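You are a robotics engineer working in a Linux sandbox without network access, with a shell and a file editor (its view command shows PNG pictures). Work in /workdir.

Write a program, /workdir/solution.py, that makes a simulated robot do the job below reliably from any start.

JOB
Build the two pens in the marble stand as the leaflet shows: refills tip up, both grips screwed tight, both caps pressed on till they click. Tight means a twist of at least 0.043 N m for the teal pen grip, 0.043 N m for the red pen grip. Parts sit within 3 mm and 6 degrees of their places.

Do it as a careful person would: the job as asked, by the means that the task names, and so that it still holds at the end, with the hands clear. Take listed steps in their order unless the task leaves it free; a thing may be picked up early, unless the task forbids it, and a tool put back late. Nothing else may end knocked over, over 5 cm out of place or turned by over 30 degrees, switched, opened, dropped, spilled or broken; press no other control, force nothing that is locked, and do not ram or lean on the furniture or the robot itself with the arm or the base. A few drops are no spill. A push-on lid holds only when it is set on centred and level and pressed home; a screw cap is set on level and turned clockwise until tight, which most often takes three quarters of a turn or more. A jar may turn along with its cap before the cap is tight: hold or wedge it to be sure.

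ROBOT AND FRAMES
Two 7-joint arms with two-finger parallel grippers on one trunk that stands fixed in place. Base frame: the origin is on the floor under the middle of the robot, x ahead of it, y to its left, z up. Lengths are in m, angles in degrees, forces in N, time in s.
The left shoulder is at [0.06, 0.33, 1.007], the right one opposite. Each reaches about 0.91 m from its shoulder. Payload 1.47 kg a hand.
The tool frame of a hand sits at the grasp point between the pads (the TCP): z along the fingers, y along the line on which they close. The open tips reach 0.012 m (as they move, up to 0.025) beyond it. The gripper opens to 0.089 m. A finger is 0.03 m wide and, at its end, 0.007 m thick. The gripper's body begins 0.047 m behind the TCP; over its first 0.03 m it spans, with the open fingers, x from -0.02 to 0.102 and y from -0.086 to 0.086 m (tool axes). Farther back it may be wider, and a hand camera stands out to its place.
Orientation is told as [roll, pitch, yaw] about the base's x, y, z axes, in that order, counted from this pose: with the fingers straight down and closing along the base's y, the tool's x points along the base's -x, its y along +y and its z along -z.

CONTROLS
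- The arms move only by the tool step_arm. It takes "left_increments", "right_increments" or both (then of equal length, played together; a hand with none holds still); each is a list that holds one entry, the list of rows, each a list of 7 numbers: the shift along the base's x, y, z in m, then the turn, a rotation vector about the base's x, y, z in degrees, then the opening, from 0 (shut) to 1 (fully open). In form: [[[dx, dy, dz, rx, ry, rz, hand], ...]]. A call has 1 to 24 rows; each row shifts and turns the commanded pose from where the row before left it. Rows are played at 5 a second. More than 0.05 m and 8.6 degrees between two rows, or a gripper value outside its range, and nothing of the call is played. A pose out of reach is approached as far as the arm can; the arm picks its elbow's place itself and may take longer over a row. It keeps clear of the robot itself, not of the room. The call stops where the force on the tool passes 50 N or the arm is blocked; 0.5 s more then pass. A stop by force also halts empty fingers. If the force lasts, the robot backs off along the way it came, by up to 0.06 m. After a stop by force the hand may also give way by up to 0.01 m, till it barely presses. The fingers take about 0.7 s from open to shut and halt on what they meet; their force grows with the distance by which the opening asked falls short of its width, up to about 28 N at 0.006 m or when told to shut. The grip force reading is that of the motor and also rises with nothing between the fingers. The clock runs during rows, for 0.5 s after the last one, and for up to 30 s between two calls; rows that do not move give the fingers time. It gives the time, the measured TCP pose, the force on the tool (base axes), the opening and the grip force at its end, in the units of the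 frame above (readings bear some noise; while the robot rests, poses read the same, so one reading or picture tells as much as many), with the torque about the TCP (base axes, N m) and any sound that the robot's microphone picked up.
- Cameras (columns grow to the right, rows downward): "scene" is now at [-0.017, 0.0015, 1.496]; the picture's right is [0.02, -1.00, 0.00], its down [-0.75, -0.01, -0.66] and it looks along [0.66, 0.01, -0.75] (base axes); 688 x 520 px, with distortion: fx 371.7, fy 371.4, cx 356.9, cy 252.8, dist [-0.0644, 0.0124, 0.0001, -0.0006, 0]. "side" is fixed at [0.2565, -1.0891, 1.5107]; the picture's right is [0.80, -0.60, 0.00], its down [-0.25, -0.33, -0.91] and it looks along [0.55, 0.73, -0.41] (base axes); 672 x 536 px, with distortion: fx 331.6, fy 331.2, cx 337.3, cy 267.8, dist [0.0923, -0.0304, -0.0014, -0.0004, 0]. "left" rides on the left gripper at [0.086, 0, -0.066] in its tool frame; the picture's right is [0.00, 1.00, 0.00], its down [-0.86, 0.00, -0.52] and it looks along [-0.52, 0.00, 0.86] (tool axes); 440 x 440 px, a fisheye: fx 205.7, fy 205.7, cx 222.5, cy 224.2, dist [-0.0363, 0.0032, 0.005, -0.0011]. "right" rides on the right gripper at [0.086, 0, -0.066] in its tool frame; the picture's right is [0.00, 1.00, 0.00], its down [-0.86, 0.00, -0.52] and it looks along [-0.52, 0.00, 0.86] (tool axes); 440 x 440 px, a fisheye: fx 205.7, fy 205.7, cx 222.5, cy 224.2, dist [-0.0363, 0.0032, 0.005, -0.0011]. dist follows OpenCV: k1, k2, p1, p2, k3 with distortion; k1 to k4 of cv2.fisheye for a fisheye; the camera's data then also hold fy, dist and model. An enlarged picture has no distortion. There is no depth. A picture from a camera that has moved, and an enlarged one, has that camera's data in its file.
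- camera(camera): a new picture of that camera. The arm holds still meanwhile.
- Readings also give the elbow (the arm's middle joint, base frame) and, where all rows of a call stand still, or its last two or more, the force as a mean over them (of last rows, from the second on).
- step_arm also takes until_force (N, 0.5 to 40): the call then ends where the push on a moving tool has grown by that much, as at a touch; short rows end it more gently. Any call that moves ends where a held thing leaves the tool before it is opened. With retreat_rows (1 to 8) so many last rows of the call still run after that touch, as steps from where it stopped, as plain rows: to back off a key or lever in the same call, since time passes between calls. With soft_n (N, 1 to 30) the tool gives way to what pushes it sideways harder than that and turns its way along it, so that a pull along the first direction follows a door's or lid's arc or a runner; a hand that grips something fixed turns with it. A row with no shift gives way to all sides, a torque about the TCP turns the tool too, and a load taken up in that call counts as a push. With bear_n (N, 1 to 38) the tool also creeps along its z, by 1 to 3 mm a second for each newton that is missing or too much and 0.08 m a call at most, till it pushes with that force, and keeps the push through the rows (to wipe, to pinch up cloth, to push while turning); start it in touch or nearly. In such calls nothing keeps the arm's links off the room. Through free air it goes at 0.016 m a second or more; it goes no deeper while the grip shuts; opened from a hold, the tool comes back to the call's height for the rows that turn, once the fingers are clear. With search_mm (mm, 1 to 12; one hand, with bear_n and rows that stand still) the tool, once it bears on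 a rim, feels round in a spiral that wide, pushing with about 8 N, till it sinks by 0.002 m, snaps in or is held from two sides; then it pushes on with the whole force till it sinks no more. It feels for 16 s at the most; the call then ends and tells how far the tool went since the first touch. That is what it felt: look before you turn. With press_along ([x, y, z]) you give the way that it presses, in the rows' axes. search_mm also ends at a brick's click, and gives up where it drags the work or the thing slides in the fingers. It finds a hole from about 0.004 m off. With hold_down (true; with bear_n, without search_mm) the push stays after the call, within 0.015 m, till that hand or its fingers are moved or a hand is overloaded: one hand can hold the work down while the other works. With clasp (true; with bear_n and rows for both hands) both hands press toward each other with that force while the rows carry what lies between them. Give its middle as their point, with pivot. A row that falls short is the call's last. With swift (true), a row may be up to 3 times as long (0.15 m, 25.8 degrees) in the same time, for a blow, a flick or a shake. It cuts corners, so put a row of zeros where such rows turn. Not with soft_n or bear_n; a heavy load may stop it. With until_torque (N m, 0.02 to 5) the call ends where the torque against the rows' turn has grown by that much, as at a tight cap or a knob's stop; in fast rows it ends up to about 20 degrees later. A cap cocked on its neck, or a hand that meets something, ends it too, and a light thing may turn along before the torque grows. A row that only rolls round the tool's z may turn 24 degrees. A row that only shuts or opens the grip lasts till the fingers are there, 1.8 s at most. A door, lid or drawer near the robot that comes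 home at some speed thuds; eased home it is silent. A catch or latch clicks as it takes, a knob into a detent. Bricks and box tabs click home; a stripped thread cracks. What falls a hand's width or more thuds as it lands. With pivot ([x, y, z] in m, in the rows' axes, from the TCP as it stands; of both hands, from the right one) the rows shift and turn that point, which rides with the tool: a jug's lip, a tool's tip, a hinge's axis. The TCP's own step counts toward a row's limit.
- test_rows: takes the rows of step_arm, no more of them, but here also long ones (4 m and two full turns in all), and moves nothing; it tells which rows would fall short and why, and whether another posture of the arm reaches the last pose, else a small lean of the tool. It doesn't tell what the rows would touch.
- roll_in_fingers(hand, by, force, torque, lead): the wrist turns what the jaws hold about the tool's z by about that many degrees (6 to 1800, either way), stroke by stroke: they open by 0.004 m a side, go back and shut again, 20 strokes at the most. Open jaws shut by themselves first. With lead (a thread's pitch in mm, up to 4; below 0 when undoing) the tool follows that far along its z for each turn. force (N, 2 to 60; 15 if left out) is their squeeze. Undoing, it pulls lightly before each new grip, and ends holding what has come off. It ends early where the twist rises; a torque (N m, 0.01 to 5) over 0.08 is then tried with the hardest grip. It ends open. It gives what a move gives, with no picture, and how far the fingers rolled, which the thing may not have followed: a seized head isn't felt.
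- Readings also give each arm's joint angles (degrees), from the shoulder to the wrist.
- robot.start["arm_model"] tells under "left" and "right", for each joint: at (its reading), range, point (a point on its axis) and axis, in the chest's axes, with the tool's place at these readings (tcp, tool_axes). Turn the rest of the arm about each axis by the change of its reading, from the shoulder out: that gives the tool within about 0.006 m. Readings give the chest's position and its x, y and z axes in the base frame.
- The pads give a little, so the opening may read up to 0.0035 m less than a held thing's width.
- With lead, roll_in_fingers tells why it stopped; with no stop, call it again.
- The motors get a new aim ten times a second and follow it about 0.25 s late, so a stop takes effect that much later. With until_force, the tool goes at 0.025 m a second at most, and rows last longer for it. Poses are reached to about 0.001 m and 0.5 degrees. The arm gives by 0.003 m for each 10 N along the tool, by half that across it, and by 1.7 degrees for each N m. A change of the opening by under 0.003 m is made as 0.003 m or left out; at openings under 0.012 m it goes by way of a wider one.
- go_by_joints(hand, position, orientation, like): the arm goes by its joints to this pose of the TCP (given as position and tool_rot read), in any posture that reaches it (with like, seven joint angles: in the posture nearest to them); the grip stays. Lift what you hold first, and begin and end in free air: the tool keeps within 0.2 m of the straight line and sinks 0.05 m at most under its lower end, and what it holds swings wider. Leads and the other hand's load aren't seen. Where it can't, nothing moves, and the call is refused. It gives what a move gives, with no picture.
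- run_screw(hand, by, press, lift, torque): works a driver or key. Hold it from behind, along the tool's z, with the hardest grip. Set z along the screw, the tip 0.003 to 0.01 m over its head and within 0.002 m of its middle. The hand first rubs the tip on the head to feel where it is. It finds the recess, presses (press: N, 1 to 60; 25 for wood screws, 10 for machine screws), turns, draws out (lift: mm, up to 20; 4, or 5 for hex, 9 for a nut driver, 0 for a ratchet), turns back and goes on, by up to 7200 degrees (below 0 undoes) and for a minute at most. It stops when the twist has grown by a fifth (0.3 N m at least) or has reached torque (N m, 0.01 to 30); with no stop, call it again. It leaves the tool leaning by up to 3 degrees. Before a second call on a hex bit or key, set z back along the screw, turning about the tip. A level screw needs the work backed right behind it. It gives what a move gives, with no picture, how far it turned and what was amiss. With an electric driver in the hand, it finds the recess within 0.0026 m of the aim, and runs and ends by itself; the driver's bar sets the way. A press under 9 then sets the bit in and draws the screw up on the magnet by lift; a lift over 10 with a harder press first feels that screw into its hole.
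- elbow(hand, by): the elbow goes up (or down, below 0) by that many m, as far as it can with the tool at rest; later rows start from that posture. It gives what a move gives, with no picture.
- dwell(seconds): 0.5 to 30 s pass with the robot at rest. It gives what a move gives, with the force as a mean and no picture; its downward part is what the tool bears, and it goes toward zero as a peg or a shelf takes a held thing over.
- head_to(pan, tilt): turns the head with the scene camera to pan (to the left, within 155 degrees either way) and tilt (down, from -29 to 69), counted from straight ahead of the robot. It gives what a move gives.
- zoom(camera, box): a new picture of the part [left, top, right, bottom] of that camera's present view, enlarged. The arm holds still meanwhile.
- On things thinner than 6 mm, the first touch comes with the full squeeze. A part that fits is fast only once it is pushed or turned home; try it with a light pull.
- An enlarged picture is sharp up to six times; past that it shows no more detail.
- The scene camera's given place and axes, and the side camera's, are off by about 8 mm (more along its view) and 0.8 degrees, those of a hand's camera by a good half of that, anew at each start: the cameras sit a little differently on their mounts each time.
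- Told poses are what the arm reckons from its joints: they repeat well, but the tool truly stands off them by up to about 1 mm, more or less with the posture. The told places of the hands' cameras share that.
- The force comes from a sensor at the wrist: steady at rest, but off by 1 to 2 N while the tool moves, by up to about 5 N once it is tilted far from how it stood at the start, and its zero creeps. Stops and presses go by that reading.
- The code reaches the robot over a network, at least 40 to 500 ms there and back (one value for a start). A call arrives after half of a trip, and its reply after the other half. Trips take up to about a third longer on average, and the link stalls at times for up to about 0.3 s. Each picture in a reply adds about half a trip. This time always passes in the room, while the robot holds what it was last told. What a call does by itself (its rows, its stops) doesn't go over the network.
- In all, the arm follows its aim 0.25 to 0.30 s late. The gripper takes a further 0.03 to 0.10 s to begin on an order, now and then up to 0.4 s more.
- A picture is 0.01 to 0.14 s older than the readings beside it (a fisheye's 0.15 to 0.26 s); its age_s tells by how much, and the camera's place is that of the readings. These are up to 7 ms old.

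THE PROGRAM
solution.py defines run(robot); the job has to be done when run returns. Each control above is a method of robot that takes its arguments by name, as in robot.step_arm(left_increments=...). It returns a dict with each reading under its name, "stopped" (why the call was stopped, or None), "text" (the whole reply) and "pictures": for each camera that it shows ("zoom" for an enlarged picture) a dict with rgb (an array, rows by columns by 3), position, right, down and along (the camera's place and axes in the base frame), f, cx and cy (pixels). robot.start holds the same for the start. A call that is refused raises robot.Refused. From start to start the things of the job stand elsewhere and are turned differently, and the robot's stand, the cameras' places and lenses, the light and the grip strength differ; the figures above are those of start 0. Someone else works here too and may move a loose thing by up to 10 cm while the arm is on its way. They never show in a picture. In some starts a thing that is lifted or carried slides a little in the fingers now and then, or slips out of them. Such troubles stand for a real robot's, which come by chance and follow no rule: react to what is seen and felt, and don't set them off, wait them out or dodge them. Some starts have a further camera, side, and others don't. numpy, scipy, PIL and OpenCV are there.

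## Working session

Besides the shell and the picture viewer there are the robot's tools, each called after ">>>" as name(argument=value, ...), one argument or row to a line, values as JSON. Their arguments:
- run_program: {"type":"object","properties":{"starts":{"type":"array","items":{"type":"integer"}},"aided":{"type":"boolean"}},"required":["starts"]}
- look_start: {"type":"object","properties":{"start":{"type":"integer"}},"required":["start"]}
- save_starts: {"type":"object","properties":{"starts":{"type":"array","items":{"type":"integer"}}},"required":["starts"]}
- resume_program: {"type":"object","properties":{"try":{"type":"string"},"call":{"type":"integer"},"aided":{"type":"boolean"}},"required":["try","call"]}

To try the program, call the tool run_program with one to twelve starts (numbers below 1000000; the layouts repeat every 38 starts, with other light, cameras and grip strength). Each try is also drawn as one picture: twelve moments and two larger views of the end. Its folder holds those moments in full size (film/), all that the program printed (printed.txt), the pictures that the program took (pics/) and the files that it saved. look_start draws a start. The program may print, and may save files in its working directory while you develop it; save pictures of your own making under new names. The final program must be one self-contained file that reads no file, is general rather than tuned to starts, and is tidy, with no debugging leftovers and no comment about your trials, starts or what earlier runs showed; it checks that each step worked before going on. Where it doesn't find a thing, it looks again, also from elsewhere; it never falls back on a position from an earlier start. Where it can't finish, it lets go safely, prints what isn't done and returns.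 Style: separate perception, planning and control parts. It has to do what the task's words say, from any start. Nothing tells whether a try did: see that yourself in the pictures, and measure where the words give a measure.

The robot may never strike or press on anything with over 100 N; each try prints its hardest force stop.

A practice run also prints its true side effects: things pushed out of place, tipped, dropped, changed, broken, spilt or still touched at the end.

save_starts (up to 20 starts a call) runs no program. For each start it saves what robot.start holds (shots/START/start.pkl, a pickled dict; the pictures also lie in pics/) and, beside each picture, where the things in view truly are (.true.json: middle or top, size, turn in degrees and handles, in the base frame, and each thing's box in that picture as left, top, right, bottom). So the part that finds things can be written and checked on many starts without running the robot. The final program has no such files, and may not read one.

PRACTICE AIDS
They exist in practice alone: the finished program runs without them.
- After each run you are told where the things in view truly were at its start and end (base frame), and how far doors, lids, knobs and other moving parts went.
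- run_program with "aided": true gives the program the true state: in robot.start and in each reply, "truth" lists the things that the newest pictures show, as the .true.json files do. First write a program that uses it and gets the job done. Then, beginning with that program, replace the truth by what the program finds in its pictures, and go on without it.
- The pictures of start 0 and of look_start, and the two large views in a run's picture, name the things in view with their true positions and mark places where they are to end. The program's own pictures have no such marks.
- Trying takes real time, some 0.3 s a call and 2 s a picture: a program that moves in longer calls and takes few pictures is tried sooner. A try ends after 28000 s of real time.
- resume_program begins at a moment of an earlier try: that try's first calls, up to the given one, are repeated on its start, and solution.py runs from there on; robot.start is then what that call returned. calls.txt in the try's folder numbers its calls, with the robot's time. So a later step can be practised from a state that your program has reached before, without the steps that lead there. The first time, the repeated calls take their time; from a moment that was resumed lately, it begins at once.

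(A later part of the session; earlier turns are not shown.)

View /workdir/pics/m.png

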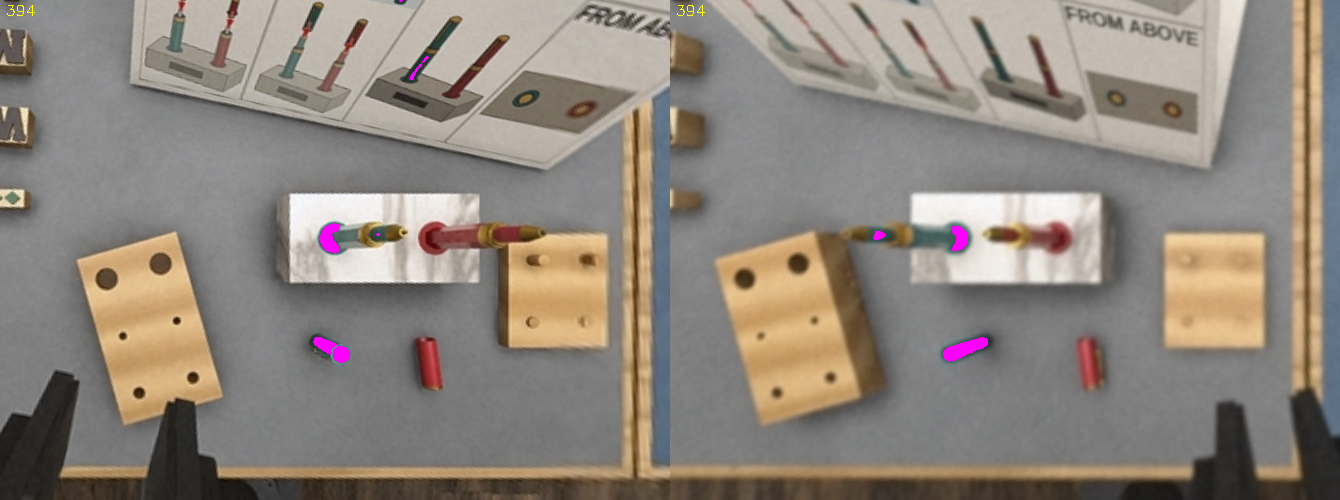

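```bash
cd /workdir; ls; ls dev src; wc -l src/*
```

```text
__pycache__
dev
pics
runs
shots
solution.py
src
start0
truthlib.py
dev:
70_old.py
_resume.py
a1.py
a10.py
a11.py
a12.py
a13.py
a14.py
a15.py
a16.py
a17.py
a18.py
a2.py
a3.py
a30.py
a31.py
a32.py
a33.py
a4.py
a40.py
a41.py
a42.py
a43.py
a44.py
a5.py
a6.py
a7.py
a8.py
a9.py
build.sh
devlib.py
e1.py
e10.py
e11.py
e12.py
e13.py
e14.py
e15.py
e2.py
e3.py
e4.py
e5.py
e6.py
e7.py
e8.py
e9.py
ecommon.py
final_truth.py
hooks.py
inhand.py
inject.py
lay.py
lg.sh
lint.py
mont.py
p1.py
p2.py
radial.py
refit.py
resume.sh
show.py
src_v1
src_v2
src_v3
src_v4
src_v5
stop.py
sub.py
t_clip.py
t_guess.py
t_inhand.py
t_inhand2.py
t_lean.py
t_loose.py
t_neg.py
t_onpen.py
t_racked.py
t_racked2.py
t_refill.py
t_refind.py
t_rim.py
t_rings.py
xbase.py
xkin.py

src:
00_head.py
10_geometry.py
20_shapes.py
25_world.py
30_vision.py
40_survey.py
45_closeup.py
50_kinematics.py
60_planning.py
70_control.py
75_workshop.py
80_job.py
    18 src/00_head.py
   140 src/10_geometry.py
   207 src/20_shapes.py
   126 src/25_world.py
   263 src/30_vision.py
   315 src/40_survey.py
   102 src/45_closeup.py
    72 src/50_kinematics.py
   352 src/60_planning.py
   160 src/70_control.py
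   257 src/75_workshop.py
   320 src/80_job.py
  2332 total
```

```bash
cd /workdir; cat src/00_head* src/10_geo* src/20_sh* src/25_w*
```

```text
"""Builds two rollerball pens in the marble stand, following the leaflet.

Barrels, rings, refills, grips and caps are found with the hand cameras, which calibrate
themselves on the stand's sockets. The file runs from geometry through perception, planning
and control to the job itself. Lengths are in m and angles in degrees.
"""
import collections
import contextlib
import copy
import itertools
from dataclasses import dataclass, field, replace
from functools import cached_property, partial

import cv2
import numpy as np
from scipy.optimize import least_squares
from scipy.spatial.transform import Rotation


# ======================================================================================
# Geometry
# ======================================================================================

EX, EY, UP = np.eye(3)
SIDES = ('left', 'right')
COLOURS = ('teal', 'red')


class Trouble(Exception):
    """A step did not work out."""


def unit(v):
    v = np.asarray(v, float)
    return v / np.maximum(np.linalg.norm(v, axis=-1, keepdims=True), 1e-12)


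def ramp(values, low, high):
    return np.clip((values - low) / (high - low), 0, 1)


def cheapest(options):
    """Of (cost, ...) options the one with the least finite cost, or None."""
    return min((option for option in options if np.isfinite(option[0])), key=lambda option: option[0], default=None)


def turn(vector):
    """The rotation matrix (or matrices) of a rotation vector in degrees."""
    return Rotation.from_rotvec(np.asarray(vector, float), degrees=True).as_matrix()


def turn_vector(matrix):
    return Rotation.from_matrix(matrix).as_rotvec(degrees=True)


def wrap(angle, period=360.0):
    return (angle + period / 2) % period - period / 2


def heading(v):
    return float(np.degrees(np.arctan2(v[1], v[0])))


def level(angle):
    """The level unit vector with this heading."""
    return np.array([np.cos(np.radians(angle)), np.sin(np.radians(angle)), 0.0])


def angle_between(a, b):
    return float(np.degrees(np.arccos(np.clip(unit(a) @ unit(b), -1, 1))))


def swing(a, b):
    """The smallest rotation that takes direction a to direction b."""
    return turn(unit(np.cross(a, b)) * angle_between(a, b))


def apart(a, b):
    """The level distance between two points."""
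    return float(np.hypot(a[0] - b[0], a[1] - b[1]))


@dataclass(frozen=True)
class Pose:
    p: np.ndarray
    R: np.ndarray = field(default_factory=lambda: np.eye(3))

    def __matmul__(self, other):
        return Pose(self.p + self.R @ other.p, self.R @ other.R)

    def __call__(self, points):
        return np.asarray(points, float) @ self.R.T + self.p

    @property
    def inverse(self):
        return Pose(-self.R.T @ self.p, self.R.T)

    @property
    def axis(self):
        return self.R[:, 2]

    @property
    def stands(self):
        return self.axis[2] > 0.8

    @property
    def yaw(self):
        return heading(self.R[:, 0])

    def at(self, height):
        """The point so far along the z axis."""
        return self.p + height * self.axis

    def shifted(self, shift):
        return Pose(self.p + shift, self.R)

    def turned(self, rotation, about):
        return Pose(about + rotation @ (self.p - about), rotation @ self.R)

    def toward(self, other, share):
        rotation = turn(share * turn_vector(other.R @ self.R.T))
        return Pose(self.p + share * (other.p - self.p), rotation @ self.R)

    def gap(self, other):
        """Distance and angle to another pose."""
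        return (float(np.linalg.norm(other.p - self.p)),
                float(np.linalg.norm(turn_vector(other.R @ self.R.T))))

    def near(self, other, distance, angle):
        return all(np.array(self.gap(other)) <= (distance, angle))


def upright(point, yaw=0.0):
    return Pose(np.array(point, float), turn(UP * yaw))


def lying(point, axis):
    """A pose with its z axis along a direction, its y axis level and its x axis downward."""
    left = unit(np.cross(UP, axis))
    return Pose(np.array(point, float), np.array([np.cross(left, unit(axis)), left, unit(axis)]).T)


def tool_axes(azimuth, tilt):
    """Tool axes with the fingers leaning from straight down toward a heading, the camera on
    the upper side and the closing line level."""
    return turn(UP * azimuth) @ turn(-EY * tilt) @ np.diag([1.0, -1.0, -1.0])


TOLD_ZERO = np.diag([-1.0, 1.0, -1.0])


def axes_from_told(angles):
    return Rotation.from_euler('xyz', angles, degrees=True).as_matrix() @ TOLD_ZERO


def told_from_axes(axes):
    return Rotation.from_matrix(axes @ TOLD_ZERO.T).as_euler('xyz', degrees=True).tolist()

# ======================================================================================
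# Shapes of the things and of the gripper
# ======================================================================================

@dataclass(frozen=True)
class Band:
    """A slice of a thing along its z axis: a cone or tube, round or hexagonal."""
    z0: float
    z1: float
    r0: float
    r1: float
    bore: float = 0.0
    hexagonal: bool = False

    def contains(self, points):
        x, y, z = np.moveaxis(points, -1, 0)
        radius = np.hypot(x, y)
        outward = np.maximum(abs(y), 0.5 * abs(y) + 0.866 * abs(x)) if self.hexagonal else radius
        limit = self.r0 + (self.r1 - self.r0) * (z - self.z0) / (self.z1 - self.z0)
        return (z > self.z0) & (z < self.z1) & (outward < limit - 1e-4) & (radius >= self.bore)

    def skin(self, spacing=0.004):
        shares = np.linspace(0, 1, 2 + int((self.z1 - self.z0) / spacing))
        around = np.array([level(a) * (1.155 if self.hexagonal and a % 60 == 0 else 1) for a in range(0, 360, 30)])
        return np.vstack([(self.r0 + s * (self.r1 - self.r0)) * around + (self.z0 + s * (self.z1 - self.z0)) * UP
                          for s in shares])


@dataclass(frozen=True)
class Block:
    """A box between two corners."""
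    low: tuple
    high: tuple

    def contains(self, points):
        return np.all((points > np.array(self.low) + 2e-4) & (points < np.array(self.high) - 2e-4), axis=-1)

    def skin(self, spacing=0.005):
        x, y, z = (np.linspace(a, b, 2 + int((b - a) / spacing)) for a, b in zip(self.low, self.high))
        grid = np.stack(np.meshgrid(x, y, z, indexing='ij'), -1)
        inside = np.zeros(grid.shape[:3], bool)
        inside[1:-1, 1:-1, :-1] = True
        return grid[~inside]

    def outline(self):
        """The edges round the top."""
        (x0, y0, _), (x1, y1, z) = self.low, self.high
        return polygon([(x0, y0, z), (x1, y0, z), (x1, y1, z), (x0, y1, z)])

    def uprights(self):
        return tuple((np.r_[corner[:2], self.low[2]], corner) for corner, _ in self.outline())


@dataclass(frozen=True, eq=False)
class Shape:
    """A thing in its own frame. A part has its origin at its foot, and its z axis points to
    the end that is on top in the finished pen."""
    body: tuple
    circles: tuple = ()     # (radius, height[, x, y]) of round edges that show in a picture
    flanks: tuple = ()      # bands whose outline shows in a picture
    lines: tuple = ()       # (start, end) of straight edges that show in a picture
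    painted: tuple = ()     # (band, tint) of what is coloured; no tint stands for the pen's colour

    def contains(self, points):
        return np.any([piece.contains(points) for piece in self.body], axis=0)

    @cached_property
    def skin(self):
        """Points spread over the outside."""
        return np.vstack([piece.skin() for piece in self.body])

    @cached_property
    def length(self):
        return float(self.skin[:, 2].max())

    def edges(self, eye, spacing):
        """Points and tangents of the edges, as seen from an eye in the thing's frame."""
        points, tangents = [], []
        for radius, height, *middle in self.circles:
            a = np.linspace(0, 2 * np.pi, int(np.clip(2 * np.pi * radius / spacing, 12, 100)), False)
            points.append(np.c_[radius * np.cos(a), radius * np.sin(a), 0 * a] + [*(middle or (0, 0)), height])
            tangents.append(np.c_[-np.sin(a), np.cos(a), 0 * a])
        lines = list(self.lines)
        for band in self.flanks:
            slope = (band.r1 - band.r0) / (band.z1 - band.z0)
            cosine = (band.r0 + slope * (eye[2] - band.z0)) / max(np.hypot(*eye[:2]), 1e-9)
            if abs(cosine) < 1:
                for sign in (-1, 1):
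                    out = level(heading(eye) + sign * np.degrees(np.arccos(cosine)))
                    lines.append((band.r0 * out + band.z0 * UP, band.r1 * out + band.z1 * UP))
        for start, end in lines:
            seen_length = np.linalg.norm(np.cross(end - start, unit(eye - (start + end) / 2)))
            count = int(np.clip(seen_length / spacing, 2, 40))
            points.append(start + np.outer((np.arange(count) + 0.5) / count, end - start))
            tangents.append(np.tile(unit(end - start), (count, 1)))
        return np.vstack(points), np.vstack(tangents)

    def paint(self, eye, colour):
        """(tint, points that face the eye) for each coloured band."""
        return [(tint or colour, np.array([1.02 * band.r0 * level(heading(eye) + a) + z * UP for a in (-40, -20, 20, 40)
                                           for z in np.linspace(band.z0, band.z1, 9)[1:-1]]))
                for band, tint in self.painted]


def polygon(corners):
    corners = np.array(corners, float)
    return tuple(zip(corners, np.roll(corners, -1, axis=0)))


def hexagon(apothem, height):
    return polygon([apothem / 0.866 * level(60 * k) + height * UP for k in range(6)])


SHOULDER = 0.088            # height of a barrel's shoulder, on which the ring rests
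HEX_BODY = Band(0, SHOULDER, 0.0085, 0.0085, hexagonal=True)
NECK = Band(SHOULDER, 0.096, 0.0068, 0.0068, 0.0053)
NECK_RIMS = ((0.00533, NECK.z1), (0.00625, NECK.z1))
BARREL = Shape((HEX_BODY, NECK), NECK_RIMS, (NECK,),
               hexagon(0.0085, SHOULDER) + hexagon(0.0085, 0)
               + tuple((a, a + SHOULDER * UP) for a, _ in hexagon(0.0085, 0)), ((HEX_BODY, None),))
BARREL_TOP = Shape(BARREL.body, NECK_RIMS, (), hexagon(0.0085, SHOULDER))

RING_BAND = Band(0, 0.008, 0.0093, 0.0093, 0.0075)
RING = Shape((RING_BAND,), ((0.0093, 0.008), (0.0075, 0.008), (0.0093, 0.0)), (RING_BAND,))

REFILL_BANDS = (Band(0, 0.103, 0.003, 0.003), Band(0.103, 0.107, 0.003, 0.0012),
                Band(0.107, 0.123, 0.0012, 0.0012), Band(0.123, 0.126, 0.0012, 0.0005))
PLUG = Band(0, 0.0115, 0.003, 0.003)
REFILL = Shape(REFILL_BANDS, ((0.003, PLUG.z0), (0.003, PLUG.z1)), REFILL_BANDS, (), ((PLUG, 'blue'),))

GRIP_BANDS = (Band(0, 0.007, 0.005, 0.005), Band(0.007, 0.0085, 0.0083, 0.0076),
              Band(0.0085, 0.0285, 0.00595, 0.00595), Band(0.0285, 0.038, 0.00595, 0.00295))
GRIP = Shape(GRIP_BANDS, ((0.0082, 0.0079), (0.00755, 0.0085), (0.006, 0.0285), (0.0029, 0.038), (0.0018, 0.038)),
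             GRIP_BANDS[:1] + GRIP_BANDS[2:], (), ((GRIP_BANDS[2], None),))

CAP_BANDS = (Band(0, 0.044, 0.0085, 0.0085), Band(0.044, 0.0465, 0.0085, 0.0085), Band(0.0465, 0.048, 0.0085, 0.005))
CAP = Shape(CAP_BANDS, ((0.0085, 0.0), (0.0085, 0.044), (0.0085, 0.0465)), CAP_BANDS[:1], (),
            ((CAP_BANDS[0], None), (CAP_BANDS[1], 'gold')))
CLIP_BAR = Block((0.0085, -0.00175, 0.013), (0.0106, 0.00175, 0.0455))      # on the cap's +x side
CLIP = Shape(CAP_BANDS + (CLIP_BAR,), (), (), CLIP_BAR.outline() + CLIP_BAR.uprights()[1:3])

# The stand, rack, board and leaflet have their origins on the table and x toward their backs.
STAND_TOP = 0.040
SOCKET_FLOOR = 0.008
SOCKET_PLACES = {'teal': 0.045 * EY, 'red': -0.045 * EY}
COLLAR = 0.015
STAND_BLOCK = Block((-0.040, -0.085, 0), (0.040, 0.085, STAND_TOP))
STAND = Shape((STAND_BLOCK,), tuple((COLLAR, STAND_TOP, *p[:2]) for p in SOCKET_PLACES.values()), (),
              STAND_BLOCK.outline())
SOCKET = Shape((Band(-0.001, 0, COLLAR, COLLAR, COLLAR),), ((COLLAR, 0.0),), (), hexagon(0.0088, 0))

RACK_BLOCK = Block((-0.080, -0.048, 0), (0.080, 0.048, 0.028))
RACK = Shape((RACK_BLOCK,), (), (), RACK_BLOCK.outline())

PEG_TOPS = tuple((x, y, z) for x, z in ((-0.030, 0.015), (0.030, 0.024)) for y in (-0.026, 0.026))
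BOARD_BLOCK = Block((-0.055, -0.048, 0), (0.055, 0.048, 0.012))
BOARD = Shape((BOARD_BLOCK, *(Block((x - 0.005, y - 0.005, 0.012), (x + 0.005, y + 0.005, z)) for x, y, z in PEG_TOPS)),
              tuple((0.0055, z, x, y) for x, y, z in PEG_TOPS), (), BOARD_BLOCK.outline())

LEAFLET_TOP = np.array([0.13, 0, 0.265])    # the sheet leans back from its lower edge to here
LEAFLET_CORNERS = [-0.21 * EY + 0.6 * LEAFLET_TOP, -0.21 * EY, 0.21 * EY, 0.21 * EY + 0.6 * LEAFLET_TOP]
LEAFLET_SHEET = np.array([s * LEAFLET_TOP + y * EY
                          for s in np.linspace(0, 1, 21) for y in np.linspace(-0.21, 0.21, 36)])
LEAFLET = Shape((Block((0, -0.21, 0), (0.193, 0.21, 0.001)),), (), (), polygon(LEAFLET_CORNERS)[:3])

FULL_OPENING = 0.089
PAD_HALF_WIDTH = 0.016
CAMERA_MOUNT = Pose(np.array([0.086, 0, -0.066]),
                    np.array([[0, 1, 0], [-0.8562, 0, -0.5167], [-0.5167, 0, 0.8562]]).T)


def tip_reach(opening):
    """How far the finger tips stand beyond the TCP; the linkage swings them as they open."""
    return np.sqrt(0.055 ** 2 - (opening / 2 - 0.009) ** 2) - 0.030


def gripper_boxes(opening):
    """The hand as boxes (low corner, high corner) in the tool frame, mirrored in y."""
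    pad, tip = opening / 2, tip_reach(opening)
    knuckle = 0.062 + 0.27 * opening
    return np.array([
        [(-0.016, pad, tip - 0.010), (0.016, pad + 0.007, tip)],
        [(-0.016, pad, tip - 0.042), (0.016, pad + 0.013, tip - 0.010)],
        [(-0.014, pad + 0.002, -0.047), (0.014, pad + 0.022, tip - 0.042)],
        [(-0.014, pad + 0.002, -0.050), (0.014, knuckle - 0.012, tip - 0.052)],
        [(-0.014, 0.030, -0.085), (0.014, knuckle, tip - 0.062)],
        [(-0.020, 0, -0.062), (0.030, 0.052, -0.047)],
        [(-0.026, 0, -0.085), (0.034, 0.052, -0.062)],
        [(-0.038, 0, -0.160), (0.038, 0.052, -0.085)],
        [(-0.056, 0, -0.127), (-0.030, 0.019, -0.083)],
        [(0.030, 0, -0.130), (0.080, 0.010, -0.070)],
        [(0.068, 0, -0.098), (0.110, 0.020, -0.058)],
        [(-0.050, 0, -0.300), (0.050, 0.050, -0.160)]])


def box_distances(points, boxes):
    """Distances of tool-frame points from each of the mirrored boxes."""
    points = np.array(points, np.float32)
    points[..., 1] = abs(points[..., 1])
    low, high = boxes.astype(np.float32).transpose(1, 2, 0)
    gaps = [np.maximum(low[k] - points[..., k, None], points[..., k, None] - high[k]) for k in range(3)]
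    return np.sqrt(sum(np.maximum(gap, 0) ** 2 for gap in gaps))


def box_corners(boxes):
    return np.array([(x, side * y, z) for box in boxes for x in box[:, 0] for y in box[:, 1]
                     for z in box[:, 2] for side in (-1, 1)])


# ======================================================================================
# What is known of the parts and where things are
# ======================================================================================

@dataclass(frozen=True, eq=False)
class Kind:
    """One kind of pen part. Heights in the pen count from the socket's floor."""
    name: str
    shape: Shape
    widths: tuple           # least and most between the pads
    seat: float             # height of its foot in the finished pen
    entry: float            # height at which its foot meets the pen on the way down
    engaged: float          # with its foot lower than this it may be let go
    pad_limit: float        # the pads that bring it have to stay above this height
    standing_holds: tuple   # heights on the part for the pads' lowest corner, the best first
    lying_holds: tuple      # the same for the middle of the pads, when it lies
    coloured: bool = False
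    slot: tuple = ()        # x and z of its foot in the rack
    travel: float = 0.0     # how far above its seat it rests until it is screwed or pressed

    @property
    def radius(self):
        return self.widths[0] / 2


BARRELS = Kind('barrel', BARREL, (0.017, 0.0197), 0.0, 0.032, 0.014, 0.035, (0.067, 0.076, 0.052),
               (0.066, 0.054, 0.042), True, (0.055, 0.006))
RINGS = Kind('ring', RING, (0.0186, 0.019), SHOULDER, NECK.z1, 0.0925, 0.089, (0.0015,), (0.014,))
REFILLS = Kind('refill', REFILL, (0.006, 0.006), 0.005, NECK.z1, 0.060, 0.0975, (0.088, 0.075),
               (0.086, 0.072, 0.058), False, (0.0, 0.006))
GRIPS = Kind('grip', GRIP, (0.0115, 0.0122), 0.089, 0.131, 0.0945, 0.0975, (0.011,), (0.027, 0.031), True,
             (-0.055, 0.021), 0.003)
CAPS = Kind('cap', CAP, (0.017, 0.0192), 0.098, 0.131, 0.116, 0.0975, (0.016,),
            (0.026, 0.021, 0.031, 0.016, 0.036, 0.011, 0.040), True, (), 0.002)
KINDS = (BARRELS, RINGS, REFILLS, GRIPS, CAPS)      # in the leaflet's order
RACK_COLUMNS = (0.026, -0.026)


@dataclass(eq=False)
class Part:
    kind: Kind
    colour: str             # None for rings and refills, which suit either pen
    pose: Pose

    @property
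    def middle(self):
        return self.pose.at(self.kind.shape.length / 2)

    @property
    def stands(self):
        return self.pose.stands

    @property
    def skin(self):
        return self.pose(self.kind.shape.skin)


class Scene:
    """The poses of the things on the table; None for one that has not been seen."""

    def __init__(self):
        self.stand = self.leaflet = self.rack = self.board = None
        self.loose, self.in_hand = [], []
        self.pens = {colour: [] for colour in COLOURS}
        self.failed_grasps = []

    @property
    def table(self):
        return self.stand.p[2]

    def in_pen(self, colour, height):
        """The pose of a part whose foot is at this height in a pen."""
        return self.stand @ upright(SOCKET_PLACES[colour] + (SOCKET_FLOOR + height) * UP)

    def move_stand(self, pose):
        for part in itertools.chain(*self.pens.values()):
            part.pose = pose @ self.stand.inverse @ part.pose
        self.stand = pose

    def has(self, kind, colour):
        return any(part.kind is kind for part in self.pens[colour])

    def supply(self, kind, colour):
        return [part for part in self.loose if part.kind is kind and part.colour in (colour, None)]

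    def missing(self, kind, colour=None):
        """How many parts of a kind, or of that colour, are neither in a pen, nor in a hand, nor found."""
        pens = [colour] if colour else COLOURS
        found = [part for part in self.loose + self.in_hand if part.kind is kind and colour in (None, part.colour)]
        return sum(not self.has(kind, pen) for pen in pens) - len(found)

    def with_part(self, old, new):
        """A copy of the scene in which one loose part is another."""
        scene = copy.copy(self)
        scene.loose = [new if part is old else part for part in self.loose]
        return scene

    def fixtures(self):
        return [(shape, pose) for shape, pose in ((STAND, self.stand), (RACK, self.rack), (BOARD, self.board)) if pose]

    def solids(self, without=()):
        parts = self.loose + [part for pen in self.pens.values() for part in pen]
        return self.fixtures() + [(part.kind.shape, part.pose) for part in parts if part not in without]

    def leaflet_sheet(self):
        """Points on the leaflet; while it is unseen, wherever it may be behind the stand."""
        if self.leaflet:
            return self.leaflet(LEAFLET_SHEET)
        return self.stand(LEAFLET_SHEET + 0.06 * EX)

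    def obstacles(self, without=()):
        return np.vstack([pose(shape.skin) for shape, pose in self.solids(without)] + [self.leaflet_sheet()])

    def ceiling(self):
        """The height above which nothing but the leaflet stands, even with the next parts in the pens."""
        coming = KINDS[:1 + max(2, *map(len, self.pens.values()))]
        return max([pose(shape.skin)[:, 2].max() for shape, pose in self.solids()]
                   + [self.table + SOCKET_FLOOR + kind.seat + kind.travel + kind.shape.length for kind in coming])

    def support(self, point):
        """The height of what a thing at this place would rest on."""
        tops = [shape.body[0].high[2] for shape, pose in self.fixtures()
                if shape.body[0].contains(np.r_[pose.inverse(point)[:2], 0.005])]
        return self.table + max(tops, default=0.0)
```

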